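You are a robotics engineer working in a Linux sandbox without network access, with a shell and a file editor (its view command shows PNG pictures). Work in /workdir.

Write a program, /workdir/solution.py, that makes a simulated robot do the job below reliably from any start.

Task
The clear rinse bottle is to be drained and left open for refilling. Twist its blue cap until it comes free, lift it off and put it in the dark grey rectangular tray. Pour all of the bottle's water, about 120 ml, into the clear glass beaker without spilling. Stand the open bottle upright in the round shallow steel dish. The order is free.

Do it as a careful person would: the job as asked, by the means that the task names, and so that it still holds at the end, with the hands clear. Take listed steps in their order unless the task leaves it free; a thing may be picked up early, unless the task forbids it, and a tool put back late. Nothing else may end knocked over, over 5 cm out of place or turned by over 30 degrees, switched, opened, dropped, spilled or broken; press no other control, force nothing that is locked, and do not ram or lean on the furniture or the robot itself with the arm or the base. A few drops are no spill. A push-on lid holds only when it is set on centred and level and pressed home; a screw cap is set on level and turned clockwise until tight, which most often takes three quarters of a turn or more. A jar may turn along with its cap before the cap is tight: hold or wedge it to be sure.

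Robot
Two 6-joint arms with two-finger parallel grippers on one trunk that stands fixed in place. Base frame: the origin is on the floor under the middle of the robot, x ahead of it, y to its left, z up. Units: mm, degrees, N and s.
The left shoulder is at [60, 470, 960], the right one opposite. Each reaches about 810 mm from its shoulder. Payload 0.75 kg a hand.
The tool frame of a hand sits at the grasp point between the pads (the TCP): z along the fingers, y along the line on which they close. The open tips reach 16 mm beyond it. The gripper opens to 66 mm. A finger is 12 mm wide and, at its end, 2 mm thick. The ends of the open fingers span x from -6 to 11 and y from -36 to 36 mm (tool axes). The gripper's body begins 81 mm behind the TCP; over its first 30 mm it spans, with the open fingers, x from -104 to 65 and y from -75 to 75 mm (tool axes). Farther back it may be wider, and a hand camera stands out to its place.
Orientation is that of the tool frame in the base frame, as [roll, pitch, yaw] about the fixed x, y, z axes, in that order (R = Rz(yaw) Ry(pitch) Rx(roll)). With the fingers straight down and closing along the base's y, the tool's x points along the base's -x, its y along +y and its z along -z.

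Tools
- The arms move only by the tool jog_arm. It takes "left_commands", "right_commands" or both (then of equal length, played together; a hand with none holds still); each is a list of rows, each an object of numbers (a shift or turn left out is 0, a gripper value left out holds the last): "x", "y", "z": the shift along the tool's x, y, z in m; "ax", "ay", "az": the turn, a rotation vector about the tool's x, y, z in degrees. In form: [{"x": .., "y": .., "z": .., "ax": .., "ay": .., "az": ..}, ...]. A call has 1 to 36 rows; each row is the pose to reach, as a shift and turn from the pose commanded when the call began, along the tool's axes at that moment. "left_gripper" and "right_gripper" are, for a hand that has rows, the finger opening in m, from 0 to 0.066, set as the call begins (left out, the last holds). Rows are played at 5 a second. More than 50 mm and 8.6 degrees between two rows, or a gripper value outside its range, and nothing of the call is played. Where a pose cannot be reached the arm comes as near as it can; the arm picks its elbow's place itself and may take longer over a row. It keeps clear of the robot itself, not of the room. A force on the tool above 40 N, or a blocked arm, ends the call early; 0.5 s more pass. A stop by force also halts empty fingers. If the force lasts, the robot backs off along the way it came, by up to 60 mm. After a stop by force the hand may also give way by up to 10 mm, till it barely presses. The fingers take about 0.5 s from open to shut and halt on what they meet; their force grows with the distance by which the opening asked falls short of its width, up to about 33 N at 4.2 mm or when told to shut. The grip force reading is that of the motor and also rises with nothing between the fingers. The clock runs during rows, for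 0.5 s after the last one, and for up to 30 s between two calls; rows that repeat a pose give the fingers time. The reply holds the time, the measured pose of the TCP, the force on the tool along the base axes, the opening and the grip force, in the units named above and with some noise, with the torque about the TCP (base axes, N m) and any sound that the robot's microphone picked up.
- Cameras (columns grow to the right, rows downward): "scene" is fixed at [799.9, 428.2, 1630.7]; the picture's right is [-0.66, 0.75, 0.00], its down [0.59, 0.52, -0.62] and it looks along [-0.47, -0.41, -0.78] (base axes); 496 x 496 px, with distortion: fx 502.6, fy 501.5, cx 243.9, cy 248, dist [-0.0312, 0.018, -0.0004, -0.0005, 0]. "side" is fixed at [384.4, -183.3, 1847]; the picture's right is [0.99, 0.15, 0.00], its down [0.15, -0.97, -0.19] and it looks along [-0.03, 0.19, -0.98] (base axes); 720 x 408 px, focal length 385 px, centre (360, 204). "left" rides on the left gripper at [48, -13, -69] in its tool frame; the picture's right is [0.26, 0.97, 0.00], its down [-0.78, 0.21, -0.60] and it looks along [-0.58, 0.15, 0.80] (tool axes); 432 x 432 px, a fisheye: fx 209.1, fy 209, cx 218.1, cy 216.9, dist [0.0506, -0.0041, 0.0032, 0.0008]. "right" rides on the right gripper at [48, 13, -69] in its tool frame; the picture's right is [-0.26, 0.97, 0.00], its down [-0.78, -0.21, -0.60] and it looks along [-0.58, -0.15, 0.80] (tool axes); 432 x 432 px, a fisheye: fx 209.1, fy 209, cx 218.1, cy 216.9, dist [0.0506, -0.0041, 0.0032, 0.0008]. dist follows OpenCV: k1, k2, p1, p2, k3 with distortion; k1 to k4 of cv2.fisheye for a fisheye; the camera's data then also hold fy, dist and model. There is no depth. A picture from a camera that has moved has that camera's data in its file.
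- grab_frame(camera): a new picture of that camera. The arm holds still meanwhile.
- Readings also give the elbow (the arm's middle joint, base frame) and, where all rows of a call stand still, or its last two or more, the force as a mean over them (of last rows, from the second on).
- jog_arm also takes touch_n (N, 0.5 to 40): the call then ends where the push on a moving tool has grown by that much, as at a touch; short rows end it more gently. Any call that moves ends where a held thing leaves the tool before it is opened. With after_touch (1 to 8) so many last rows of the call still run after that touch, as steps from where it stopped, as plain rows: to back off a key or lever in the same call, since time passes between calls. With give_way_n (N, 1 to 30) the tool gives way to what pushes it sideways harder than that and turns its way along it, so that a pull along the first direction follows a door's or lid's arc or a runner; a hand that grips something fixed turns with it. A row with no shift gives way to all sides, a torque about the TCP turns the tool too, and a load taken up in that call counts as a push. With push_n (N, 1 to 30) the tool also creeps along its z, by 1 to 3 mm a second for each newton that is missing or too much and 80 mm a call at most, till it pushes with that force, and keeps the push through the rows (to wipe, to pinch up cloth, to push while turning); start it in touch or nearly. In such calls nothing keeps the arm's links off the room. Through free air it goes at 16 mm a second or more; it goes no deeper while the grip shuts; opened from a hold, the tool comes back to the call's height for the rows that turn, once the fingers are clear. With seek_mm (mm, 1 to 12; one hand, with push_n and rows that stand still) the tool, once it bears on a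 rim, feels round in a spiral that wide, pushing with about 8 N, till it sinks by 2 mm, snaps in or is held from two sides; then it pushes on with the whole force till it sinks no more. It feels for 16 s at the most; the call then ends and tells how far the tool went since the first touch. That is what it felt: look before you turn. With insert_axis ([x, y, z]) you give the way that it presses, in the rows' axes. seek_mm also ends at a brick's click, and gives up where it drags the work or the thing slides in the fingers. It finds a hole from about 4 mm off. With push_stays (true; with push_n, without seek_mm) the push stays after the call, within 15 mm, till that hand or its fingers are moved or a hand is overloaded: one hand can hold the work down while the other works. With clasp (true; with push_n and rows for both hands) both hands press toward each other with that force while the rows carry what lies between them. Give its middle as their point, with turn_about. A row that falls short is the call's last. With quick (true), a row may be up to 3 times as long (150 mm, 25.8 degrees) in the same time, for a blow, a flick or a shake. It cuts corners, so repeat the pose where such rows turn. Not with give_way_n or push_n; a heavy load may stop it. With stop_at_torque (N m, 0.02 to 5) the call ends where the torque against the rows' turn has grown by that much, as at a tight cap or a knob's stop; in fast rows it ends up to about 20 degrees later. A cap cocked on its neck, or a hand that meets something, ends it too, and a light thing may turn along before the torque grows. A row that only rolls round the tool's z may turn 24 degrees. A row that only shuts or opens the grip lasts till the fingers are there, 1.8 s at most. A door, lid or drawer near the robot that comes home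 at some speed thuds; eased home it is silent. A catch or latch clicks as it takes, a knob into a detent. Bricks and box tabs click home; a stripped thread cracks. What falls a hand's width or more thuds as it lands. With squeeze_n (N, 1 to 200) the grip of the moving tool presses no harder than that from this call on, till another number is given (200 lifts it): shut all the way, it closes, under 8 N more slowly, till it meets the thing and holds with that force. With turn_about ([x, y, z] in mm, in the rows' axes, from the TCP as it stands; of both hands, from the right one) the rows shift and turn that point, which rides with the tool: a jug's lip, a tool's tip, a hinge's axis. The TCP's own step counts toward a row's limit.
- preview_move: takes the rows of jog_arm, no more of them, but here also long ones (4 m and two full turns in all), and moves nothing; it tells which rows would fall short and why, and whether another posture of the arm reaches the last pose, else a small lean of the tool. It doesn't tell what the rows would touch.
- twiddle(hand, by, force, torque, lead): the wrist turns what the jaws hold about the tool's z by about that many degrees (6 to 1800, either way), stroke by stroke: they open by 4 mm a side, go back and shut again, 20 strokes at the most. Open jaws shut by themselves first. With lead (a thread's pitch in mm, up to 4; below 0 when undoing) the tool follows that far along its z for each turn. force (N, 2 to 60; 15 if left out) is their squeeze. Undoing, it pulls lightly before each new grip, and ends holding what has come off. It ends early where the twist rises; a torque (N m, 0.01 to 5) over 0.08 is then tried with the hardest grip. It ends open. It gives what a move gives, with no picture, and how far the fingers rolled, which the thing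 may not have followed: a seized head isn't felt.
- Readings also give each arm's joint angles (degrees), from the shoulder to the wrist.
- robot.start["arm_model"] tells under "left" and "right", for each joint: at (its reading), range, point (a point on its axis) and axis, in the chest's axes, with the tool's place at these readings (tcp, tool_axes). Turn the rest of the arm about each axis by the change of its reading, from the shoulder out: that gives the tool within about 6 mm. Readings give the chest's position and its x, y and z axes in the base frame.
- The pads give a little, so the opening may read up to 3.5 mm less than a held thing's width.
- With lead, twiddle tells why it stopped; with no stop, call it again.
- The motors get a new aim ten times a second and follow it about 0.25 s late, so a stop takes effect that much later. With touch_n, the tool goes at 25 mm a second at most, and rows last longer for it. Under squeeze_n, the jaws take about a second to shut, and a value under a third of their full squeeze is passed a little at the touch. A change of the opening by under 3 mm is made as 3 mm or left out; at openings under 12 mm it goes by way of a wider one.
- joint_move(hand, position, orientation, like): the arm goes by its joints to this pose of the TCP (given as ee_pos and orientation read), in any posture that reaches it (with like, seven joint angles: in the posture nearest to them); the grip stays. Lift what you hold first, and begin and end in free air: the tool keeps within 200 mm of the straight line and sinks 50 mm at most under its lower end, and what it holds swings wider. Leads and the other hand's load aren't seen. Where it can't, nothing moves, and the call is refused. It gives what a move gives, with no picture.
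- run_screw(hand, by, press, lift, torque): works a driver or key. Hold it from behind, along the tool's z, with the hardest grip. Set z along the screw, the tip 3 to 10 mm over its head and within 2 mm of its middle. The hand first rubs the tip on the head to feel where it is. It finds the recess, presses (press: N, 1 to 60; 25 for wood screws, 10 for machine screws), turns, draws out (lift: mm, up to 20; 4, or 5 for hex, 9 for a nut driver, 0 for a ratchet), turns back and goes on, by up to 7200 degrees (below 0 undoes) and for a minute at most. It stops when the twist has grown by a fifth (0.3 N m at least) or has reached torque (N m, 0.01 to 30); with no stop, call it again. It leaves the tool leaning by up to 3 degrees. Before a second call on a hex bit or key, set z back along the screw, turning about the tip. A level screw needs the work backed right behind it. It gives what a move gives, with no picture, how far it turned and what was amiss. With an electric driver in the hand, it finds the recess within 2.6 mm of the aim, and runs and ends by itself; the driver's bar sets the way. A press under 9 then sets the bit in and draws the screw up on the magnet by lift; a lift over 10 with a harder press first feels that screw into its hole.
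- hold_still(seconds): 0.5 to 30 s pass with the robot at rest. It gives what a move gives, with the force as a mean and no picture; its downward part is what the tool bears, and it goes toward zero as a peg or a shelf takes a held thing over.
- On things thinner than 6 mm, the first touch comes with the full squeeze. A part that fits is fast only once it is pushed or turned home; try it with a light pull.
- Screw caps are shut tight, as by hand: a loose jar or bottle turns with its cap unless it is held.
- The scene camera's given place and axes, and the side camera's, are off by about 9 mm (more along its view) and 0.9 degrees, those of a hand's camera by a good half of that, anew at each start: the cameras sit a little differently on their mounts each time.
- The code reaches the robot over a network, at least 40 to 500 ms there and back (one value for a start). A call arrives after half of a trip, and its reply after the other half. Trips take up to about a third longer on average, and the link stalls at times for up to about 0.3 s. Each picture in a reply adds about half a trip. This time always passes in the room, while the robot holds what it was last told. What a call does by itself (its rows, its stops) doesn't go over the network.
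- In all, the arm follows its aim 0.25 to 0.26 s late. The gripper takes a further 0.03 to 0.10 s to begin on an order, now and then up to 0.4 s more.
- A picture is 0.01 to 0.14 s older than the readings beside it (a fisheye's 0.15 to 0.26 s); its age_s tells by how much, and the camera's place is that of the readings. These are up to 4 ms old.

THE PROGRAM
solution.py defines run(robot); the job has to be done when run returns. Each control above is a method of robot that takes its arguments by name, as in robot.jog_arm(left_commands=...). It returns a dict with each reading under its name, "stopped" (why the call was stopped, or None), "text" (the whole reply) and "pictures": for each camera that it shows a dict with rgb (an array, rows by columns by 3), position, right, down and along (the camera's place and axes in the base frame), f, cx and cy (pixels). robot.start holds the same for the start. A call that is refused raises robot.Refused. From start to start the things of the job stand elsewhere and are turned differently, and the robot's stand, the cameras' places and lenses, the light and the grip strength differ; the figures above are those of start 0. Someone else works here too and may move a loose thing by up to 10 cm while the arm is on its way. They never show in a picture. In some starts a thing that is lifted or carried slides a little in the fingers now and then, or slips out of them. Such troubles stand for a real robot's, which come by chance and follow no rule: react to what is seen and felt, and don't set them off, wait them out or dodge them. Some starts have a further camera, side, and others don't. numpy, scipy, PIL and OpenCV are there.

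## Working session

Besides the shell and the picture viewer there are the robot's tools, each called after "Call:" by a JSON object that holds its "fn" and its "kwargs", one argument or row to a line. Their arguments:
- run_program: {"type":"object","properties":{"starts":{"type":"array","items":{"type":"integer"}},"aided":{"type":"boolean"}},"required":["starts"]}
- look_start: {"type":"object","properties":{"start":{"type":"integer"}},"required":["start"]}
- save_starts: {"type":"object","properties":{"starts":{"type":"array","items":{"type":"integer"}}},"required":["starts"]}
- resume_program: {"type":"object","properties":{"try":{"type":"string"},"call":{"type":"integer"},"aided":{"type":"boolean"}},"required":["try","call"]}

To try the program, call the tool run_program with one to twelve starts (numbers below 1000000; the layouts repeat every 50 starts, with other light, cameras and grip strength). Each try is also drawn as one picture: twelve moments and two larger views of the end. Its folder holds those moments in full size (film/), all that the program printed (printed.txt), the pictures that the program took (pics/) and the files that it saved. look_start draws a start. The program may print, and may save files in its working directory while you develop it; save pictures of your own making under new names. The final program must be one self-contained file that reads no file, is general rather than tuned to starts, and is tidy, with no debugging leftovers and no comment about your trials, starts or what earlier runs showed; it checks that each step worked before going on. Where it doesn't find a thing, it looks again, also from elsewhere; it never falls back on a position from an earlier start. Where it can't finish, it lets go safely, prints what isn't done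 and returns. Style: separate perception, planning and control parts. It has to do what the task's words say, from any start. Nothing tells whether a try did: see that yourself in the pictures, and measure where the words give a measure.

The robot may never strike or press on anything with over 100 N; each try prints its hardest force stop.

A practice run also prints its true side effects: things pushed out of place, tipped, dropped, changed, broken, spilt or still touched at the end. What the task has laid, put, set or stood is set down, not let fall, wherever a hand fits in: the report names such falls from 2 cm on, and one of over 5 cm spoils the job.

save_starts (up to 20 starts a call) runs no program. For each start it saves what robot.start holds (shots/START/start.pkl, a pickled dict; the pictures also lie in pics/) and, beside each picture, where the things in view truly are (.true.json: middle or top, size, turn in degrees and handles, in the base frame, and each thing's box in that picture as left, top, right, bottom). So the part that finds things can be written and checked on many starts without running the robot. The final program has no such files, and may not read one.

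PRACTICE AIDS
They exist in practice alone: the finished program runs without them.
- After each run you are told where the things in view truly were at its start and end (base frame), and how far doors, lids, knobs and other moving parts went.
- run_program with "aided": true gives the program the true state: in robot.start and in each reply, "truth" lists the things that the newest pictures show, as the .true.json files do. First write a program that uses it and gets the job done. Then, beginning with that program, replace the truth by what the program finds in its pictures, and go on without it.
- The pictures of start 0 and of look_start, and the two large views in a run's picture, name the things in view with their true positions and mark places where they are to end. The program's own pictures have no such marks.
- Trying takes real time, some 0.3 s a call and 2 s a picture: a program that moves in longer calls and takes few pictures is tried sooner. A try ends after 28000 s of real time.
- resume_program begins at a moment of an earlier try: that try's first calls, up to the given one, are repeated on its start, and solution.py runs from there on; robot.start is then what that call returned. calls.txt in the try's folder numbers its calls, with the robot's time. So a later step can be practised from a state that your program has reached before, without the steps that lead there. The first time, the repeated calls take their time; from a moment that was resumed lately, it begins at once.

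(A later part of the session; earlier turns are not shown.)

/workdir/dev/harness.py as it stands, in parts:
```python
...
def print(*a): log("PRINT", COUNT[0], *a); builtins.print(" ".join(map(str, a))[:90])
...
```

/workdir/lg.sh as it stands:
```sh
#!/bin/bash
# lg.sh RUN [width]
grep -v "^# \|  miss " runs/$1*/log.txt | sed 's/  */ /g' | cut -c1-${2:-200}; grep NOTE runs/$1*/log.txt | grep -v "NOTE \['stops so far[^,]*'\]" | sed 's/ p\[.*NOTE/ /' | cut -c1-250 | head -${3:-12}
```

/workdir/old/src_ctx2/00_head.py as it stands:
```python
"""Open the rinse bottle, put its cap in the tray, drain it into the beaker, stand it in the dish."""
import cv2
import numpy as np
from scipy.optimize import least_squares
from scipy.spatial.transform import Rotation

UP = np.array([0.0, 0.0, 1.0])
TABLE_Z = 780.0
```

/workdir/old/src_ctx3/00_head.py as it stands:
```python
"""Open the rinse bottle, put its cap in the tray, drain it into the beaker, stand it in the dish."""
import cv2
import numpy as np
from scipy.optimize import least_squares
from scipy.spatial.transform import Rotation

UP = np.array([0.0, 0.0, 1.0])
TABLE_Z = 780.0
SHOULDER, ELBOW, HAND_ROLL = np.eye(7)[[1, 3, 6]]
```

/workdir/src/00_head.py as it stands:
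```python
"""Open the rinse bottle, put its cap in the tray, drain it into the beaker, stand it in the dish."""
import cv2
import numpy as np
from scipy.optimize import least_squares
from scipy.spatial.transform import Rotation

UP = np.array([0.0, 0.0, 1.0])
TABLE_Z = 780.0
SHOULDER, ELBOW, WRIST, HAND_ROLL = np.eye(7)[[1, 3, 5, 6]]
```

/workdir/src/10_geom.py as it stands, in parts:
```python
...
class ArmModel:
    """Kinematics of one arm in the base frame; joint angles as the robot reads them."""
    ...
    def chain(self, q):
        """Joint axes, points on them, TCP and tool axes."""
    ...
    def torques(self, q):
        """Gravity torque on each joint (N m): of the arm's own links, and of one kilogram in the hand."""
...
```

```bash
cd /workdir; ./lg.sh 017_start8 170 4 | head -120
```

```text
STEP survey 0 0.0
 FOLD 1 left 49 9.0 [ 0. -8.5 0. 13.6 0. -5.2 0. ]
 seen 5 capped bottle [508.8 17.5 887.7] q0.99 shown1.00 sur 0.9 inf NEW -> [516.1 3.7 909.5] err [ 11.1 -14.3]
 seen 5 dish [408.7 185.3 827.4] q0.73 shown1.00 sur 0.6 inf NEW -> [411.8 182.2 822.1] err [ 8.8 -9.8]
 seen 7 capped bottle [515.6 3.6 911.7] q0.98 shown1.00 sur 0.1 0.4 -> [515.7 1.3 909.4] err [ 10.7 -16.7]
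 seen 8 tray [ 471.3 -415.6 800.9] q1.00 shown0.91 sur 0.2 inf NEW -> [ 474.4 -417.1 804. ] err [3.4 1.9]
 seen 10 dish [409.5 180.6 826.2] q0.78 shown1.00 sur 0.6 0.7 -> [411.1 178.6 822.1] err [ 8.1 -13.4]
 seen 13 capped bottle [506.6 24.3 907.4] q1.00 shown1.00 sur 0.1 1.3 -> [519.1 8.1 909.3] err [14.1 -9.9]
 seen 13 beaker [ 480.5 -226. 883.5] q0.87 shown1.00 sur 1.1 inf NEW -> [ 474.6 -223.2 875.1] err [ 3.6 -10.2]
 seen 15 beaker [ 476.3 -223.9 872.6] q0.90 shown1.00 sur 0.4 0.5 -> [ 474.6 -224.7 875.1] err [ 3.6 -11.7]
 seen 15 capped bottle [515.1 9.6 911.1] q1.00 shown1.00 sur 0.3 1.0 -> [517.1 7.6 909.5] err [ 12.1 -10.4]
 seen 17 tray [ 470.4 -428.3 804.5] q0.96 shown0.98 sur 0.1 0.6 -> [ 471.3 -428.9 804. ] err [ 0.3 -9.9]
STEP take_bottle 18 26.1
 seen 20 capped bottle [511.5 13. 912.9] q0.95 shown1.00 sur 0.8 1.7 -> [510.2 15.2 909.5] err [ 5.2 -2.8]
 seen 23 capped bottle [509.1 14.2 911.4] q0.83 shown1.00 sur 0.5 1.0 -> [508.9 16.1 909.5] err [ 3.9 -1.9]
PRINT 27 take_bottle: the bottle is not where it was
STEP recover 27 39.4
STEP take_bottle 34 52.9
 seen 36 capped bottle [509.5 17.3 909.8] q0.96 shown1.00 sur 0.1 0.9 -> [508.6 16.5 909.5] err [ 3.6 -1.5]
 seen 39 capped bottle [509.1 16. 910.4] q0.85 shown1.00 sur 0.3 0.7 -> [508.3 16.7 909.5] err [ 3.3 -1.3]
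 seen 41 capped bottle [507.8 17. 910.9] q0.78 shown1.00 sur 0.6 0.9 -> [509. 16.1 909.5] err [ 4. -1.9]
 seen 45 capped bottle [508.8 15.7 909.1] q0.72 shown1.00 sur 0.1 0.4 -> [508.9 16.2 909.5] err [ 3.9 -1.8]
 TRUTH 49 lab bottle table [505. 18. 848.] -> left [ 13.8 -2.9 -22.9] tilt 0 w 62.1 66.0
STEP unscrew 50 84.2
 TRUTH 51 lab bottle left [ 13.8 -2.9 -22.9] -> left [ 17.4 -3.8 -25.4] tilt 3 w 60.9 66.0
cap in hand [ 351.7 -126.6 1032.1] moved [-4.9 3.1 1.6] 1.0 1.0 [-1.9 -1.2 57. ]
cap in hand [ 351.6 -126.2 1032. ] moved [-0.1 0.4 -0.2] 1.0 1.0 [-1.3 -0.4 57. ]
 TRUTH 60 cap right [-2.6 2.9 13.2] -> right [-4.6 -1. 12.5] tilt 3 w 60.9 45.6
cap_lifts [-0.2 -0.8 11.5] [ 0. -0.1 0.3] 44.7
STEP stow_cap 87 182.7
cap in hand [-0.1 -0.4 10.4] 0.9072007571949678 0.576271186440678 2.310591492222509
 seen 89 tray [ 471.4 -420.8 805.4] q0.94 shown0.67 sur 0.3 0.6 -> [ 471. -421.4 804.1] err [-0. -2.4]
cap in hand [ 0. -0. 10.5] 0.9098434448242188 0.6101694915254238 1.7155987550338176
 seen 91 tray [ 473.4 -423.1 804.6] q0.97 shown0.65 sur 0.2 1.1 -> [ 472.6 -421.7 804. ] err [ 1.6 -2.7]
 TRUTH 92 cap right [-3.1 2.2 14.3] -> right [ 0.6 1.7 10.7] tilt 1 w 60.9 44.7
cap let go [ 0.2 -0.1 0.8] 0.9570342241707495
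 seen 101 tray [ 474.3 -422.9 803.7] q0.98 shown0.93 sur 0.1 0.9 -> [ 472.8 -421.9 804. ] err [ 1.8 -2.9]
 seen 101 loose cap [ 476.5 -423.5 802.7] q1.00 shown1.00 sur 1.9 2.1 -> [ 477.9 -423.5 795.4] err [ 2.9 -3.5]
STEP pour 102 215.8
 TRUTH 103 lab bottle left [ 17.4 -3.8 -25.4] -> left [ 23.1 -5.3 -30.1] tilt 6 w 59.7 65.7
STEP move_beaker 104 224.2
 seen 106 beaker [ 472.4 -216. 871.8] q0.92 shown1.00 sur 0.8 0.9 -> [ 472.4 -215.9 874.4] err [ 1.4 -2.9]
 seen 108 beaker [ 472.3 -215.9 873.1] q1.00 shown0.88 sur 0.6 0.5 -> [ 471.9 -216.2 874.3] err [ 0.9 -3.2]
 TRUTH 113 lab beaker table [ 471. -213. 827.] -> table [ 469. -216. 828.] tilt 0 w 59.7 2.1
 TRUTH 114 lab beaker table [ 469. -216. 828.] -> table [ 471. -216. 844.] tilt 1 w 59.7 2.1
 TRUTH 115 lab beaker table [ 471. -216. 844.] -> table [ 455. -158. 844.] tilt 1 w 59.7 2.1
 TRUTH 116 lab beaker table [ 455. -158. 844.] -> table [ 455. -159. 839.] tilt 0 w 59.7 2.1
 TRUTH 117 lab beaker table [ 455. -159. 839.] -> table [ 454. -158. 830.] tilt 0 w 59.7 2.1
 TRUTH 119 lab beaker table [ 454. -158. 830.] -> table [ 455. -158. 827.] tilt 0 w 59.7 32.1
 seen 123 beaker [ 456.6 -159.8 874. ] q0.90 shown1.00 sur 0.3 0.3 -> [ 456.4 -160. 874.9] err [ 1.4 -2. ]
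STEP pour 124 260.5
 TRUTH 125 lab bottle left [ 23.1 -5.3 -30.1] -> left [ 25.5 -4.9 -36.8] tilt 32 w 58.5 66.0
 LIP 128 tilt 50 51 fwd/side/up [-14.5 -19.9 115.1] mouth err [ 11.1 -16. 10.3]
 seen 128 beaker [ 456.3 -161. 878.4] q0.91 shown1.00 sur 0.9 1.2 -> [ 455.2 -161.5 875.2] err [ 0.2 -3.5]
 LIP 130 tilt 60 61 fwd/side/up [-20.2 -18.1 48.1] mouth err [ 8.9 -18.8 6.7]
 seen 130 beaker [ 453.8 -161.9 876.3] q0.81 shown1.00 sur 0.4 0.5 -> [ 455. -161.5 875.2] err [ 0. -3.5]
pour: rim [-1.2 -0.5 1.1] 0.8132743040720621 mouth [-42. -29.6 31.7] 0.47382346789042157 face 3.854095051256761
 LIP 132 tilt 65 65 fwd/side/up [-18. -18.4 49.2] mouth err [ 7.7 -19.3 6.5]
 seen 132 beaker [ 453.6 -162.6 876.1] q0.79 shown1.00 sur 0.3 0.6 -> [ 455. -161.5 875.2] err [-0. -3.5]
pour: rim [-1.2 -0.9 0.9] 0.7908430894215902 mouth [-52.1 -39.7 35.7] 0.5034599304199219 face 5.1438833459730935
 LIP 135 tilt 90 90 fwd/side/up [-17.4 -20.2 36.7] mouth err [ 6.7 -19.9 3.9]
 TRUTH 137 lab bottle left [ 25.5 -4.9 -36.8] -> left [ 22.6 -1.3 -36.5] tilt 135 w 58.2 66.0
 LIP 139 tilt 135 135 fwd/side/up [-16.2 -21. 27.9] mouth err [ 6.2 -18.9 -3.1]
 FOLD 141 left 41 8.0 [-0. -2.2 0. 0.1 7.3 3.9 9. ]
PRINT 143 pour: the left arm was stopped in row 3 (left hand): the force on the tool passed its limit at 40 N (the readings are from after the stop)
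STEP recover 143 314.3
 TRUTH 145 lab beaker table [ 455. -158. 827.] -> table [ 453. -162. 827.] tilt 0 w 58.2 66.0
 FOLD 147 left 42 1.5 [ 0. -7.5 0. -0.8 0.1 0. -0.9]
PRINT 149 recover: the left arm was stopped in row 5 (left hand): the force on the tool passed its limit at 40 N (the readings are from after the stop)
STEP recover 149 323.7
 TRUTH 151 lab beaker table [ 453. -162. 827.] -> table [ 451. -166. 827.] tilt 0 w 58.2 66.0
 FOLD 153 left 42 1.5 [ 0. -7.2 0. -0.9 -0.2 0. -0.4]
 TRUTH 154 lab bottle left [ 22.6 -1.3 -36.5] -> left [ 26.3 -3.8 -35.6] tilt 64 w 58.2 66.0
PRINT 155 recover: the left arm was stopped in row 3 (left hand): the force on the tool passed its limit at 40 N (the readings are from after the stop)
STEP recover 155 331.5
 FOLD 158 left 42 8.0 [-0. -1.3 0. -0.3 0. -0.1 -0.2]
PRINT 160 recover: the left arm was stopped in row 4 (left hand): the force on the tool passed its limit at 40 N (the readings are from after the stop)
STEP stand_bottle 160 338.4
PRINT 162 stand_bottle: the left arm was stopped in row 3 (left hand): the force on the tool passed its limit at 40 N (the readings are from after the stop)
STEP recover 162 340.8
 FOLD 166 left 42 1.5 [ 0. -6.4 0. -0.4 0. -0.1 -0.6]
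PRINT 168 recover: the left arm was stopped in row 3 (left hand): the force on the tool passed its limit at 40 N (the readings are from after the stop)
STEP recover 168 349.6
 FOLD 172 left 41 1.5 [ 0. -6.1 0. -0.4 0.2 -0.2 -1.3]
PRINT 174 recover: the left arm was stopped in row 4 (left hand): the force on the tool passed its limit at 40 N (the readings are from after the stop)
STEP recover 174 358.0
 TRUTH 176 lab beaker table [ 451. -166. 827.] -> table [ 451. -169. 827.] tilt 0 w 58.2 66.0
 FOLD 178 left 40 1.5 [ 0. -5.9 0. 0.1 -1.1 -0.3 0.4]
PRINT 180 recover: the left arm was stopped in row 5 (left hand): the force on the tool passed its limit at 40 N (the readings are from after the stop)
STEP stand_bottle 180 366.9
PRINT 182 stand_bottle: the left arm was stopped in row 3 (left hand): the force on the tool passed its limit at 40 N (the readings are from after the stop)
STEP recover 182 369.3
 FOLD 186 left 41 1.5 [ 0. -5.1 0. -0.7 0.8 0. -1.1]
PRINT 188 recover: the left arm was stopped in row 5 (left hand): the force on the tool passed its limit at 40 N (the readings are from after the stop)
STEP recover 188 378.3
 FOLD 191 left 41 8.0 [-0. -0.8 0. 0.3 -1.6 -0.3 2.8]
PRINT 193 recover: the left arm was stopped in row 3 (left hand): the force on the tool passed its limit at 40 N (the readings are from after the stop)
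STEP recover 193 384.4
 FOLD 196 left 41 8.0 [-0. -0.6 0. -0. -1. -0.5 0.5]
PRINT 199 recover: the left arm was stopped in row 4 (left hand): the force on the tool passed its limit at 40 N (the readings are from after the stop)
STEP stand_bottle 199 392.4
 FOLD 201 left 44 8.0 [-17.7 -54.2 0. 82.1 -53.7 -18.3 98. ]
PRINT 203 stand_bottle: the left arm was stopped in row 3 (left hand): the force on the tool passed its limit at 40 N (the readings are from after the stop)
STEP recover 203 396.8
 FOLD 207 left 41 1.5 [ 0. -4.1 0. 0. -0.4 -0.3 -0.6]
PRINT 209 recover: the left arm was stopped in row 4 (left hand): the force on the tool passed its limit at 40 N (the readings are from after the stop)
STEP recover 209 405.5
 FOLD 213 left 41 1.5 [ 0. -4.2 0. -0.6 0.6 -0.1 -1.4]
PRINT 215 recover: the left arm was stopped in row 3 (left hand): the force on the tool passed its limit at 40 N (the readings are from after the stop)
STEP recover 215 414.1
 FOLD 219 left 41 1.5 [ 0. -4. 0. -0.8 -0.3 -0.1 0. ]
PRINT 221 recover: the left arm was stopped in row 4 (left hand): the force on the tool passed its limit at 40 N (the readings are from after the stop)
STEP stand_bottle 221 422.4
 FOLD 223 left 43 8.0 [-17.7 -53.5 0. 82.4 -56.4 -19. 100.6]
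PRINT 225 stand_bottle: the left arm was stopped in row 3 (left hand): the force on the tool passed its limit at 40 N (the readings are from after the stop)
STEP recover 225 427.0
 FOLD 229 left 41 1.5 [ 0. -4. 0. -0.5 0.3 -0.2 -1.2]
PRINT 231 recover: the left arm was stopped in row 5 (left hand): the force on the tool passed its limit at 40 N (the readings are from after the stop)
STEP recover 231 435.8
 FOLD 235 left 41 1.5 [ 0. -3.9 0. -0.5 0.9 -0.1 -1.8]
```

View /workdir/runs/017_start8/film.png

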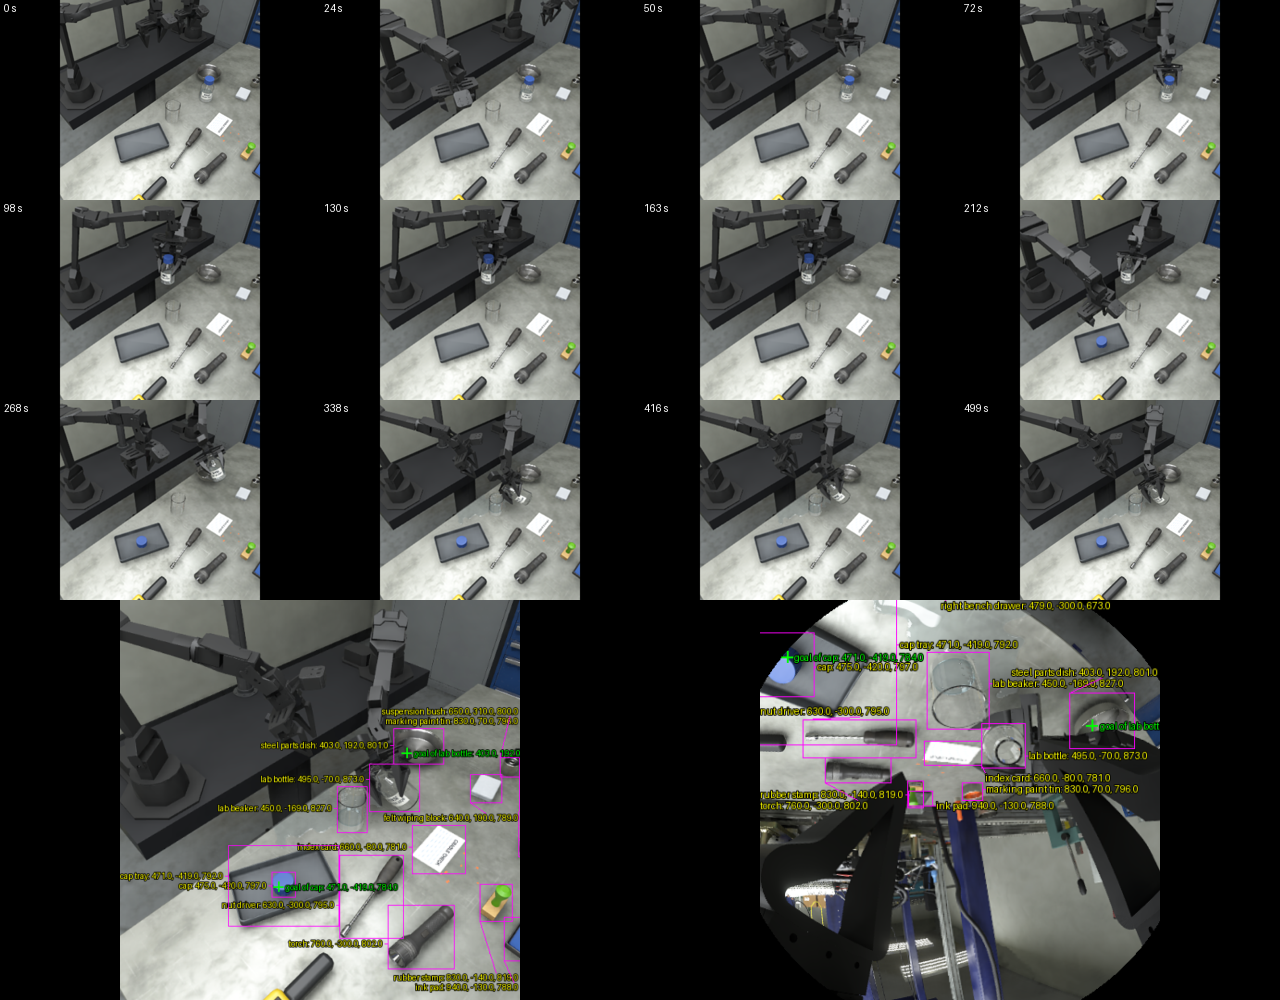

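```bash
cd /workdir; grep "^# " runs/017_start8/log.txt | sed -n '124,160p' | sed 's/NOTE.*//' | cut -c1-175; echo; grep "^# " runs/017_start8/log.txt | sed -n '140p' | cut -c150-900
```

```text
# 124 joint_move  260.5  r n0 p[403.9 -325.2 1092.4] q[22.6 3.9 0.0 79.0 0.5 98.3 19.3] F[15.0 6.7 6.9] w66.0 g0.1 
# 125 jog_arm  268.2  l n34 p[529.3 -4.1 1001.7] q[48.8 33.1 0.0 87.6 27.6 -26.2 -53.9] F[-13.4 15.4 -0.9] w58.5 g28.5 
# 126 jog_arm  275.5  l n33 p[515.6 -136.4 971.5] q[57.3 55.3 0.0 52.9 52.4 -20.8 -100.1] F[9.6 -14.1 -7.2] w58.5 g27.9 
# 127 joint_move  277.5  r n0 p[370.3 -228.0 1028.3] q[37.7 -12.6 0.0 116.1 0.6 43.3 -2.8] F[13.0 8.5 4.8] w66.0 g0.1 
# 128 grab_frame right   
# 129 jog_arm  282.0  l n15 p[520.3 -130.1 910.4] q[57.0 60.4 0.0 53.4 48.3 -23.6 -105.7] F[0.0 -1.5 -6.1] w58.5 g28.3 
# 130 grab_frame right   
# 131 jog_arm  284.9  l n7 p[519.1 -131.4 916.8] q[57.3 60.4 0.0 53.3 46.5 -25.1 -108.7] F[-4.7 6.5 -2.8] w58.5 g28.0 
# 132 grab_frame right   
# 133 jog_arm  288.1  l n8 p[519.4 -133.8 922.9] q[57.3 60.7 0.0 52.5 43.9 -26.0 -111.2] F[2.9 -7.5 -4.9] w58.5 g27.9 
# 134 jog_arm  294.0  l n26 p[516.7 -134.9 927.8] q[57.3 61.6 0.0 53.2 34.5 -30.6 -122.1] F[7.7 -12.2 -8.0] w58.5 g28.2 
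# 135 grab_frame right   
# 136 jog_arm  299.3  l n21 p[507.4 -143.2 936.2] q[57.3 63.0 0.0 52.8 23.3 -34.9 -136.4] F[-12.3 19.2 4.5] w58.5 g28.2 
# 137 jog_arm  304.0  l n20 p[491.6 -155.1 948.7] q[57.3 63.0 0.0 52.8 12.3 -37.0 -147.0] F[3.7 -4.9 -8.0] w58.2 g28.0 
# 138 hold_still  307.7  
# 139 grab_frame right   
# 140 jog_arm  311.2  l n18 p[517.7 -133.3 910.2] q[57.3 62.8 0.0 53.0 36.8 -29.8 -120.7] F[-3.7 5.6 2.4] w58.2 g27.8 
# 141 joint_move  312.1  l n0 p[517.7 -133.3 910.1] q[57.3 62.8 0.0 53.0 36.8 -29.9 -120.7] F[2.8 -5.1 -5.2] w58.2 g28.3 
# 142 jog_arm  313.4  l n6 p[516.9 -132.6 902.2] q[57.3 62.7 0.0 53.4 38.3 -28.4 -121.6] F[3.8 -4.0 0.4] w58.2 g28.0 
# 143 joint_move  314.3  l n0 p[517.0 -132.4 901.9] q[57.3 62.7 0.0 53.4 38.4 -28.4 -121.6] F[8.4 -12.4 -7.0] w58.2 g27.8 
# 144 hold_still  316.0  
# 145 jog_arm  318.6  l n9 p[517.7 -130.4 892.8] q[57.3 62.6 0.0 53.4 43.8 -26.0 -111.2] F[11.0 -14.6 -13.9] w58.2 g27.4 
# 146 jog_arm  320.3  l n14 p[517.9 -130.7 895.2] q[57.3 62.4 0.0 53.4 43.8 -26.0 -110.4] F[4.1 -7.4 -1.8] w58.2 g27.6 
# 147 joint_move  321.2  l n0 p[517.7 -130.8 894.9] q[57.3 62.4 0.0 53.4 43.7 -26.0 -110.3] F[5.3 -7.2 -5.2] w58.2 g27.8 
# 148 jog_arm  322.8  l n11 p[517.4 -129.5 887.7] q[57.3 62.3 0.0 53.4 47.7 -24.3 -114.1] F[-1.2 1.8 1.4] w58.2 g28.0 
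# 149 joint_move  323.7  l n0 p[517.3 -129.4 887.6] q[57.3 62.3 0.0 53.4 47.7 -24.3 -113.7] F[7.4 -11.4 -7.1] w58.2 g28.1 
# 150 hold_still  325.4  
# 151 jog_arm  327.3  l n6 p[517.4 -131.1 893.9] q[57.3 62.1 0.0 53.3 45.7 -24.8 -108.1] F[18.5 -25.1 -17.6] w58.2 g28.0 
# 152 jog_arm  328.4  l n13 p[517.2 -131.2 894.3] q[57.3 62.1 0.0 53.3 45.4 -24.8 -107.2] F[4.0 -6.1 -2.1] w58.2 g27.8 
# 153 joint_move  329.3  l n0 p[517.4 -130.8 893.5] q[57.3 62.1 0.0 53.4 45.9 -24.8 -107.7] F[6.2 -7.1 -9.9] w58.2 g28.9 
# 154 jog_arm  330.6  l n11 p[516.6 -131.1 890.5] q[57.3 62.0 0.0 53.4 47.1 -23.9 -108.7] F[-0.1 -0.9 0.8] w58.2 g27.8 
# 155 joint_move  331.5  l n0 p[516.8 -130.9 890.3] q[57.3 62.0 0.0 53.4 47.3 -23.9 -108.8] F[1.7 -2.1 -5.7] w58.2 g27.8 
# 156 hold_still  333.2  
# 157 jog_arm  335.1  l n6 p[517.4 -131.0 895.4] q[57.3 61.9 0.0 53.4 46.0 -24.6 -108.4] F[3.2 -5.4 -2.5] w58.2 g27.9 
# 158 joint_move  336.0  l n0 p[517.6 -130.6 894.8] q[57.3 61.9 0.0 53.4 46.3 -24.6 -108.8] F[5.3 -9.2 -8.6] w58.2 g28.0 
# 159 jog_arm  337.5  l n6 p[517.3 -130.3 892.5] q[57.3 61.8 0.0 53.4 48.2 -23.9 -110.0] F[5.4 -8.2 -2.0] w58.2 g28.2 
# 160 joint_move  338.4  l n0 p[517.4 -130.2 892.0] q[57.3 61.8 0.0 53.4 48.3 -23.8 -110.2] F[-0.1 -0.5 -5.5] w58.2 g28.3 

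hand): the force on the tool passed its limit at 40 N (the readings are from after the stop); the commanded pose is now the measured one']
```

```bash
cd /workdir; ./lg.sh 017_start23 170 1 | sed -n '14,75p'
```

```text
 seen 22 capped bottle [494.8 -6.6 913.3] q0.97 shown1.00 sur 0.9 1.6 -> [494.6 -4.7 909.4] err [10.6 -4.7]
 seen 22 beaker [ 485.6 -167.3 881.2] q0.82 shown1.00 sur 1.5 1.5 -> [ 487.4 -169.6 875.4] err [ 8.4 -4.6]
 seen 26 capped bottle [492.9 2.6 914.5] q0.97 shown1.00 sur 1.6 2.1 -> [490.1 -0.5 909.4] err [ 6.1 -0.5]
 seen 28 capped bottle [488.6 0.3 909.2] q0.83 shown1.00 sur 0.1 0.7 -> [489.2 0.2 909.4] err [5.2 0.2]
 TRUTH 34 lab bottle table [484. 0. 848.] -> left [ 17.1 -3.3 -23.1] tilt 0 w 62.1 65.9
STEP unscrew 35 70.1
cap in hand [ 353.1 -131.8 1031.7] moved [-1.8 -0.7 1.2] 1.0 1.0 [-1.8 -2.1 56.9]
cap in hand [ 353.5 -131.6 1032.8] moved [0.4 0.2 1.1] 0.9830508474576272 1.0 [-0.7 -2.1 57. ]
cap_lifts [-0.1 -0.1 12.2] [0. 0. 0.] 45.8
STEP stow_cap 75 185.9
cap in hand [ 0.8 -0.3 10. ] 0.9223386492047991 0.5932203389830508 0.5874940122968986
 seen 77 tray [ 419.3 -458.4 802.6] q1.00 shown0.72 sur 0.3 0.7 -> [ 420. -457.8 804. ] err [ 4. -1.8]
cap in hand [ 0.7 -0.3 10. ] 0.9801140921456474 0.5932203389830508 1.1866974757712199
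 seen 79 tray [ 420.1 -457.7 803.4] q1.00 shown0.54 sur 0.2 0.2 -> [ 420. -457.7 804. ] err [ 4. -1.7]
 TRUTH 82 cap right [ 0. 1.5 12.3] -> right [ 4.8 1.9 11.6] tilt 1 w 61.6 45.8
cap let go [-0.5 0.7 -0.1] 0.9239063586218882
 seen 88 tray [ 419.5 -458.5 802.8] q0.96 shown1.00 sur 0.3 0.6 -> [ 420. -457.9 803.9] err [ 4. -1.9]
 seen 88 loose cap [ 421.7 -458.9 803. ] q1.00 shown1.00 sur 2.0 2.2 -> [ 422.7 -459.3 795.4] err [ 3.7 -3.3]
STEP pour 89 221.3
STEP move_beaker 91 230.1
 seen 93 beaker [ 484. -166.8 873.9] q0.94 shown1.00 sur 0.3 1.0 -> [ 483.8 -166.6 875.1] err [ 4.8 -1.6]
 seen 95 beaker [ 483.2 -166.3 875.5] q0.93 shown0.90 sur 0.1 0.4 -> [ 483.6 -166.5 875.2] err [ 4.6 -1.5]
 TRUTH 99 lab beaker table [ 479. -165. 827.] -> table [ 475. -170. 828.] tilt 2 w 61.6 3.4
 TRUTH 100 lab beaker table [ 475. -170. 828.] -> table [ 477. -170. 847.] tilt 1 w 61.6 3.4
 TRUTH 101 lab beaker table [ 477. -170. 847.] -> table [ 471. -149. 848.] tilt 1 w 61.6 3.4
 TRUTH 102 lab beaker table [ 471. -149. 848.] -> table [ 470. -150. 837.] tilt 2 w 61.6 3.4
 TRUTH 103 lab beaker table [ 470. -150. 837.] -> table [ 470. -150. 831.] tilt 1 w 61.6 3.4
 TRUTH 104 lab beaker table [ 470. -150. 831.] -> table [ 471. -149. 828.] tilt 1 w 61.6 3.4
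 seen 109 beaker [ 475.1 -150. 874.5] q0.94 shown1.00 sur 0.1 0.2 -> [ 475. -150. 874.9] err [ 5. -1.]
 FOLD 109 right 52 9.0 [ 0. -6.9 0. 11.1 0. -4.2 0. ]
STEP pour 112 274.5
 LIP 116 tilt 50 49 fwd/side/up [-13.3 -6. 123. ] mouth err [ 6.4 -2.6 0.4]
 seen 116 beaker [ 474.3 -150.8 877. ] q0.93 shown1.00 sur 0.6 0.6 -> [ 474.5 -150.5 875.1] err [ 4.5 -1.5]
 LIP 118 tilt 60 59 fwd/side/up [-14.7 -3.1 56.2] mouth err [ 4.8 -3.8 0.3]
 seen 118 beaker [ 473.6 -150.2 876.3] q0.80 shown1.00 sur 0.4 0.6 -> [ 474.3 -150.4 875.2] err [ 4.3 -1.4]
pour: rim [-0.8 0.1 0.9] 0.8042599360148112 mouth [-4.8 2.4 3.7] 1.0 face 7.296757531242607
 TRUTH 119 lab bottle left [ 17.1 -3.3 -23.1] -> left [ 17.1 0.3 -26. ] tilt 64 w 60.8 65.9
 LIP 120 tilt 65 64 fwd/side/up [-15.6 -0.4 50.9] mouth err [ 4.4 -4.3 -0.4]
 seen 120 beaker [ 473.3 -152.1 876.3] q0.81 shown1.00 sur 0.4 0.8 -> [ 474.2 -150.6 875.2] err [ 3.2 -0.6]
pour: rim [-0.9 -1.4 1. ] 0.8136675357818604 mouth [-1.6 4.5 0.9] 0.9166666666666666 face 8.297017708770749
 LIP 123 tilt 90 89 fwd/side/up [-15.2 0.1 45.7] mouth err [ 3.3 -4.2 0.2]
 TRUTH 125 lab bottle left [ 17.1 0.3 -26. ] -> left [ 17.7 2.1 -30.9] tilt 135 w 59.2 65.9
 LIP 127 tilt 135 135 fwd/side/up [-11.4 -10.9 20.9] mouth err [ 7.8 -8.8 -0.6]
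 TRUTH 128 lab beaker table [ 471. -149. 828.] -> table [ 470. -152. 827.] tilt 0 w 59.2 65.9
 FOLD 129 left 37 8.0 [-0.1 -1.9 0. -0.1 9.9 3.9 10. ]
 TRUTH 131 lab beaker table [ 470. -152. 827.] -> table [ 465. -160. 827.] tilt 0 w 59.2 65.9
PRINT 132 pour: the left arm was stopped in row 8 (left hand): the force on the tool passed its limit at 40 N (the readings are from after the stop)
STEP recover 132 337.2
 FOLD 135 left 37 8.0 [ 0. -1.7 0. -0.4 -0.1 -0.2 -1.1]
 FOLD 139 left 37 1.5 [ 0.1 -8.7 0. -0.9 0.6 -0.3 -1. ]
PRINT 141 recover: the left arm was stopped in row 4 (left hand): the force on the tool passed its limit at 40 N (the readings are from after the stop)
STEP recover 141 353.1
 TRUTH 144 lab beaker table [ 465. -160. 827.] -> table [ 464. -163. 827.] tilt 0 w 59.2 65.9
 FOLD 145 left 38 1.5 [ 0. -8.5 0. -0.7 0.7 0.1 -1. ]
PRINT 147 recover: the left arm was stopped in row 3 (left hand): the force on the tool passed its limit at 40 N (the readings are from after the stop)
STEP recover 147 363.3
 FOLD 151 left 37 1.5 [ 0.1 -8.3 0. -0.8 0.7 -0.1 -0.9]
PRINT 153 recover: the left arm was stopped in row 4 (left hand): the force on the tool passed its limit at 40 N (the readings are from after the stop)
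STEP stand_bottle 153 373.0
PRINT 155 stand_bottle: the left arm was stopped in row 3 (left hand): the force on the tool passed its limit at 40 N (the readings are from after the stop)
STEP recover 155 375.9
 FOLD 158 left 39 8.0 [ 0.2 -0.9 0. -2.4 2.1 0.1 -0.8]
```

```bash
cd /workdir; cat lib.py | head -60; cat > z.py <<'EOF'
import pickle,sys,numpy as np
exec(open('src/00_head.py').read()+open('src/10_geom.py').read())
np.set_printoptions(precision=2,suppress=True,linewidth=200)
for run in ['017_start8','017_start23','017_start6','017_start7','017_start10']:
    d=pickle.load(open(f'runs/{run}/shots.pkl','rb'))
    st=d['start']
    for arm in ('left',):
        M=ArmModel(st['arm_model'][arm],np.array(st['chest position']))
        X=[];Y=[]
        for m in d['moves']:
            if m['arm']!=arm: continue
            for c in d['calls']:
                if np.allclose(c['read'][arm+'_joint angles'],m['after']) and c['name']=='jog_arm':
                    q=m['after']; ax,pts,p,R=M.chain(q)
                    F=np.array(c['read'][arm+'_contact_force']);T=np.array(c['read'][arm+'_wrist_torque'])
                    tau=(np.cross(p-pts,F)/1000*ax).sum(1)+ax@T
                    X.append(q-m['aims'][-1]);Y.append(tau);break
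        X=np.array(X);Y=np.array(Y)
        print(run,arm,len(X),np.linalg.norm(M.upper),M.fore,M.hand,M.crank)
        for j in (0,1,3,4,5,6):
            A=np.c_[X[:,j],np.ones(len(X))];k=np.linalg.lstsq(A,Y[:,j],rcond=None)[0]
            print('  j',j,'k',k,'res',np.std(A@k-Y[:,j]).round(2),'range dq',X[:,j].min().round(2),X[:,j].max().round(2),'tau',Y[:,j].min().round(2),Y[:,j].max().round(2))
EOF
python3 z.py
```

```text
import glob,pickle,time,sys
for f in sorted(glob.glob('/workdir/src/[0123]*.py')): exec(compile(open(f).read(),f,'exec'))
from montage import mont
np.set_printoptions(precision=1,suppress=True,linewidth=200)
def rpy(r): return Rotation.from_euler('xyz',r,degrees=True).as_matrix()
TN={'cap':'cap','beaker':'lab beaker','dish':'steel parts dish','tray':'cap tray'}
SH=[Cap(),Beaker(),Dish(),Tray()]
def draw(im,s,col=(255,0,0),k=1):
    for c,_,_ in s.shape.edges(s.view,(s.view.origin-s.place)@s.axes):
        for p in (s.view.project(s.place+c@s.axes.T)+.5)*k-.5: cv2.circle(im,tuple(np.round(p*16).astype(int).clip(-9999,99999)),12,col,-1,cv2.LINE_AA,4)
def handview(pic,read,c,mount):
    p,R=np.array(read[c+'_ee_pos']),rpy(read[c+'_orientation'])
    v=View(pic); v.origin,v.axes=p+R@mount[0],R@mount[1]; v.hide_fingers(p,R,read[c+'_width']); return v
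def mountof(pic,read,c): return fit_mount(View(pic),np.array(read[c+'_ee_pos']),rpy(read[c+'_orientation']),read[c+'_width'])
017_start8 left 43 305.84146219896354 299.94096085729933 199.71511317080473 11.239934010698834
  j 0 k [2.01 0.09] res 0.55 range dq -0.1 0.29 tau -1.21 1.68
  j 1 k [ 2.54 -2.07] res 1.17 range dq 0.21 4.18 tau -0.43 11.05
  j 3 k [3.59 0.01] res 1.12 range dq 0.01 1.12 tau -1.3 4.22
  j 4 k [0.14 0.16] res 0.19 range dq -0.97 1.36 tau -0.34 0.61
  j 5 k [1.32 0.5 ] res 0.72 range dq -0.21 0.78 tau -0.77 2.91
  j 6 k [0.07 0.07] res 0.09 range dq -1.2 1.23 tau -0.08 0.29
017_start23 left 39 305.83626338287627 299.9604307246809 199.71467375154572 11.237222850507274
  j 0 k [ 0.69 -0.1 ] res 0.5 range dq -0.13 0.16 tau -1.12 1.38
  j 1 k [ 1.91 -0.43] res 1.55 range dq -0.01 4.17 tau -0.65 9.72
  j 3 k [1.22 2.03] res 1.38 range dq -0.26 1.51 tau -1.97 5.09
  j 4 k [0.14 0.21] res 0.22 range dq -0.93 1.44 tau -0.21 0.62
  j 5 k [0.43 0.79] res 0.75 range dq -0.29 0.98 tau -0.64 3.3
  j 6 k [0.01 0.05] res 0.07 range dq -1.06 1.18 tau -0.06 0.17
017_start6 left 40 305.8189333576325 300.021515895114 199.72288197316584 11.218892330601449
  j 0 k [-0.76  0.09] res 0.56 range dq -0.1 0.18 tau -1.25 1.48
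  j 1 k [ 1.43 -0.04] res 0.82 range dq -0.04 2.45 tau -0.65 4.71
  j 3 k [ 4.48 -0.34] res 0.7 range dq 0.08 0.93 tau -0.32 4.49
  j 4 k [ 0.32 -0.08] res 0.39 range dq -1.15 1.97 tau -1.35 0.64
  j 5 k [0.81 0.29] res 0.38 range dq -0.25 0.85 tau -0.5 1.5
  j 6 k [0.05 0.02] res 0.07 range dq -2.0 0.96 tau -0.1 0.2
017_start7 left 34 305.8775081629901 299.97709912466206 199.72375088837802 11.230232429058933
  j 0 k [0.08 0.05] res 0.68 range dq -0.38 0.21 tau -1.57 1.62
  j 1 k [ 2.26 -1.  ] res 1.03 range dq 0.56 2.58 tau -0.81 7.25
  j 3 k [2.54 0.45] res 0.97 range dq 0.07 0.65 tau -0.61 3.53
  j 4 k [0.19 0.03] res 0.12 range dq -0.81 1.08 tau -0.25 0.43
  j 5 k [0.51 0.55] res 0.52 range dq -0.37 1.14 tau -0.37 2.55
  j 6 k [0.12 0.04] res 0.07 range dq -1.03 0.84 tau -0.07 0.34
017_start10 left 40 305.8390099382351 299.97783251358237 199.81572767890782 11.243153506848364
  j 0 k [1.7  0.12] res 0.49 range dq -0.22 0.14 tau -0.92 1.28
  j 1 k [ 1.92 -0.78] res 0.86 range dq 0.04 3.03 tau -0.75 6.47
  j 3 k [3.01 0.14] res 0.93 range dq -0.1 0.85 tau -2.32 4.51
  j 4 k [0.2  0.09] res 0.13 range dq -0.98 0.87 tau -0.24 0.45
  j 5 k [1.   0.34] res 0.58 range dq -0.09 0.85 tau -1.67 2.39
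  j 6 k [0.1  0.03] res 0.07 range dq -0.45 0.82 tau -0.08 0.19
```

```bash
cd /workdir; cat > z.py <<'EOF'
import pickle,sys,numpy as np
exec(open('src/00_head.py').read()+open('src/10_geom.py').read())
np.set_printoptions(precision=2,suppress=True,linewidth=200)
for run in sys.argv[1:]:
    d=pickle.load(open(f'runs/{run}/shots.pkl','rb'))
    st=d['start']
    for arm in ('left',):
        M=ArmModel(st['arm_model'][arm],np.array(st['chest position']))
        for m in d['moves']:
            if m['arm']!=arm: continue
            for c in d['calls']:
                if np.allclose(c['read'][arm+'_joint angles'],m['after']) and c['name']=='jog_arm':
                    q=m['after']; ax,pts,p,R=M.chain(q)
                    F=np.array(c['read'][arm+'_contact_force']);T=np.array(c['read'][arm+'_wrist_torque'])
                    tau=(np.cross(p-pts,F)/1000*ax).sum(1)+ax@T
                    own,held=M.torques(q)
                    J=[1,3,5]
                    print(c['n'],'q',q[J],'dq',(q-m['before'])[J],'lag',(q-m['aims'][-2])[J],'end',(q-m['aims'][-1])[J],'own',own[J],'load',m['load'],'tau',tau[J],'F',round(np.linalg.norm(F)))
                    break
EOF
python3 z.py 017_start8 | cut -c1-200
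```

```text
2 q [  9.3  60.4 109.6] dq [-9.4 -0.2  8.2] lag [ 1.28  0.13 -0.46] end [ 0.21  0.13 -0.21] own [6.4  3.87 0.01] load 0.0 tau [ 0.17 -0.62 -0.62] F 4
3 q [ 9.4 73.9 96.2] dq [  0.1  13.5 -13.4] lag [-0.74 -0.49  0.28] end [0.34 0.01 0.03] own [6.64 4.1  0.01] load 0.0 tau [ 0.15 -0.87 -0.77] F 4
22 q [ 15.1 118.4 -29.9] dq [  5.4   3.9 -10.2] lag [ 0.11 -0.19  0.69] end [1.19 0.28 0.38] own [6.82 3.63 0.64] load 0.0 tau [ 0.17 -0.65  0.19] F 4
24 q [ 25.1 108.8 -30.8] dq [10.  -9.6 -0.9] lag [0.23 0.65 0.41] end [1.39 0.18 0.07] own [7.88 3.61 0.64] load 0.0 tau [ 0.39 -1.3   0.17] F 7
25 q [ 25.1 109.1 -30.6] dq [0.  0.3 0.2] lag [ 1.4   0.   -0.07] end [1.4  0.45 0.25] own [7.86 3.59 0.64] load 0.0 tau [1.04 0.53 0.6 ] F 2
26 q [ 25.1 109.  -30.7] dq [ 0.  -0.1 -0.1] lag [1.4  0.8  0.16] end [1.4  0.39 0.16] own [7.87 3.6  0.64] load 0.0 tau [1.44 0.83 0.42] F 3
31 q [ 25.  109.  -30.7] dq [0. 0. 0.] lag [1.3  0.39 0.16] end [1.3  0.39 0.16] own [7.86 3.61 0.64] load 0.0 tau [1.31 0.64 0.4 ] F 2
33 q [ 16.  104.9 -17.3] dq [-9.  -4.1 13.4] lag [2.49 0.82 0.11] end [1.38 0.36 0.43] own [7.47 4.18 0.64] load 0.0 tau [1.75 3.11 0.89] F 8
38 q [ 14.7 118.8 -30. ] dq [  5.3   4.2 -10.6] lag [0.03 0.05 0.56] end [1.1  0.48 0.25] own [6.78 3.63 0.64] load 0.0 tau [2.16 1.56 0.48] F 5
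40 q [ 24.9 108.9 -30.5] dq [10.2 -9.9 -0.5] lag [0.04 0.72 0.61] end [1.21 0.32 0.29] own [7.86 3.62 0.64] load 0.0 tau [0.7  0.26 0.48] F 2
42 q [ 33.9  94.9 -25.3] dq [  9.  -14.    5.2] lag [ 0.14  1.07 -0.2 ] end [1.42 0.66 0.13] own [8.96 3.85 0.64] load 0.0 tau [1.89 3.05 0.64] F 9
43 q [ 33.9  94.4 -25.2] dq [ 0.  -0.5  0.1] lag [1.41 0.68 0.22] end [1.41 0.22 0.22] own [8.98 3.88 0.64] load 0.0 tau [-0.15 -1.11  0.1 ] F 5
44 q [ 33.9  94.7 -25.1] dq [0.  0.3 0.1] lag [1.41 0.05 0.32] end [1.41 0.48 0.32] own [8.96 3.86 0.64] load 0.0 tau [1.57 2.95 0.52] F 10
46 q [ 39.9  91.7 -27.8] dq [ 6.  -3.  -2.7] lag [0.2  0.97 0.78] end [1.52 0.57 0.43] own [9.33 3.72 0.64] load 0.0 tau [1.58 0.71 0.43] F 3
47 q [ 39.9  91.4 -28.1] dq [ 0.  -0.3 -0.3] lag [1.53 0.74 0.55] end [1.53 0.31 0.17] own [9.34 3.74 0.64] load 0.0 tau [ 1.95 -0.23  0.23] F 8
48 q [ 47.5  90.4 -34.7] dq [ 7.6 -1.  -6.6] lag [0.26 0.83 0.33] end [ 1.58  0.44 -0.04] own [9.56 3.4  0.64] load 0.0 tau [1.58 1.45 0.21] F 4
49 q [ 47.5  90.4 -34.5] dq [0.  0.  0.2] lag [1.58 0.44 0.16] end [1.58 0.44 0.16] own [9.56 3.4  0.64] load 0.0 tau [-0.43  0.14 -0.43] F 3
50 q [ 32.8  90.1 -19.6] dq [-14.7  -0.3  14.9] lag [3.72 0.99 0.42] end [2.29 0.49 0.78] own [9.11 4.1  0.64] load 0.2 tau [3.79 1.08 1.  ] F 9
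51 q [ 37.8  80.9 -15.4] dq [ 5.  -9.2  4.2] lag [0.85 1.08 0.33] end [2.36 0.66 0.66] own [9.69 4.26 0.64] load 0.2 tau [3.2  1.56 1.02] F 6
103 q [39.9 72.7 -9.4] dq [ 2.5 -8.2  6.2] lag [0.7  1.37 0.13] end [2.24 0.97 0.45] own [10.05  4.45  0.64] load 0.2 tau [4.12 4.   1.43] F 10
104 q [  7.3 127.6 -32. ] dq [-32.6  54.9 -22.6] lag [2.67 0.04 0.86] end [1.42 0.4  0.52] own [5.85 3.56 0.64] load 0.2 tau [3.11 2.03 0.78] F 7
126 q [ 55.3  52.9 -20.8] dq [ 48.2 -74.8  11. ] lag [1.26 0.81 0.15] end [2.9  0.31 0.45] own [11.15  4.54  0.43] load 0.2 tau [5.52 1.43 1.34] F 19
129 q [ 60.4  53.4 -23.6] dq [ 5.2  0.4 -2.8] lag [1.08 0.29 0.74] end [2.61 0.69 0.44] own [11.23  4.39  0.47] load 0.2 tau [4.42 2.53 0.96] F 6
131 q [ 60.4  53.3 -25.1] dq [ 0.  -0.1 -1.5] lag [2.61 0.69 0.46] end [2.61 0.69 0.16] own [11.23  4.4   0.49] load 0.2 tau [2.58 2.54 0.6 ] F 8
133 q [ 60.7  52.5 -26. ] dq [ 0.3 -0.8 -0.9] lag [1.19 0.49 0.67] end [2.74 0.1  0.42] own [11.26  4.41  0.51] load 0.2 tau [3.31 1.14 1.15] F 9
134 q [ 61.6  53.2 -30.6] dq [ 0.9  0.7 -4.6] lag [0.89 0.41 0.63] end [2.42 0.68 0.37] own [11.25  4.37  0.57] load 0.2 tau [5.67 2.03 1.99] F 16
137 q [ 63.   52.8 -37. ] dq [ 1.4 -0.4 -6.4] lag [1.3  0.31 0.78] end [2.9  0.31 0.52] own [11.28  4.35  0.64] load 0.2 tau [5.49 2.63 1.25] F 10
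145 q [ 62.6  53.4 -26. ] dq [-0.1 -0.1  2.4] lag [ 5.59  0.83 -0.  ] end [4.18 0.61 0.22] own [11.24  4.33  0.51] load 0.08 tau [9.29 3.66 2.56] F 23
151 q [ 62.1  53.3 -24.8] dq [-0.2 -0.2 -0.5] lag [5.74 0.85 0.38] end [4.04 0.58 0.16] own [11.24  4.35  0.5 ] load 0.08 tau [11.05  3.16  2.91] F 36
164 q [ 61.5  53.8 -24.9] dq [ 0.  -1.6 -0.8] lag [5.74 1.44 0.26] end [3.74 1.12 0.05] own [11.22  4.35  0.49] load 0.08 tau [7.35 4.22 1.86] F 10
170 q [ 61.1  53.3 -24.8] dq [-0.1 -0.1 -0.9] lag [5.36 1.22 0.31] end [3.34 0.76 0.12] own [11.24  4.38  0.49] load 0.08 tau [6.71 2.75 1.94] F 16
176 q [ 60.8  53.  -23.3] dq [-0.1 -0.1  0. ] lag [5.08 0.5  0.48] end [3.07 0.5  0.3 ] own [11.24  4.39  0.47] load 0.08 tau [6.01 3.93 1.03] F 9
184 q [ 60.   52.5 -21.9] dq [ 0.  -1.7 -0.6] lag [2.88 0.51 0.56] end [2.88 0.01 0.37] own [11.25  4.43  0.45] load 0.08 tau [3.73 0.87 1.34] F 14
197 q [ 59.5  52.7 -19.7] dq [-0.1 -0.4  0.5] lag [5.27 0.08 0.16] end [3.26 0.08 0.37] own [11.23  4.44  0.41] load 0.08 tau [5.37 2.28 1.35] F 12
205 q [ 59.   53.  -20.6] dq [ 0.  -2.4 -0.8] lag [2.76 0.78 0.52] end [2.76 0.39 0.3 ] own [11.22  4.44  0.43] load 0.08 tau [5.29 2.28 0.77] F 11
211 q [ 59.2  53.  -20.6] dq [ 0.3  0.7 -1.5] lag [0.95 0.   0.55] end [2.96 0.38 0.32] own [11.22  4.44  0.43] load 0.08 tau [6.16 1.11 1.7 ] F 25
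217 q [ 59.   53.  -20.7] dq [ 0.   0.1 -0.7] lag [ 2.82 -0.03  0.48] end [2.82 0.36 0.23] own [11.22  4.44  0.43] load 0.08 tau [3.65 1.54 0.6 ] F 8
227 q [ 59.   53.2 -20.7] dq [ 0.7 -2.  -1.5] lag [0.86 0.95 0.48] end [2.82 0.54 0.23] own [11.22  4.44  0.43] load 0.08 tau [4.56 3.   0.45] F 7
233 q [ 58.9  53.1 -20.6] dq [ 0.1  0.1 -1.6] lag [0.74 0.46 0.58] end [2.71 0.46 0.33] own [11.22  4.44  0.44] load 0.08 tau [6.33 1.36 1.36] F 23
239 q [ 59.3  52.8 -20.4] dq [ 0.6 -0.1 -1.4] lag [ 1.06 -0.27  0.81] end [3.07 0.16 0.55] own [11.23  4.44  0.42] load 0.08 tau [4.67 2.85 0.66] F 6
249 q [ 58.9  53.2 -20.8] dq [ 0.2 -1.9 -1.9] lag [0.82 1.   0.5 ] end [2.75 0.51 0.19] own [11.21  4.44  0.43] load 0.08 tau [2.77 2.49 0.48] F 8
255 q [ 59.   53.4 -20.5] dq [ 0.3  0.9 -1.7] lag [0.84 0.22 0.77] end [2.81 0.73 0.48] own [11.21  4.43  0.44] load 0.08 tau [6.98 1.52 2.01] F 26
261 q [ 58.8  53.3 -20.8] dq [ 0.   0.3 -1.4] lag [0.62 0.69 0.53] end [2.6  0.69 0.21] own [11.21  4.44  0.44] load 0.08 tau [6.14 1.18 1.29] F 23
```

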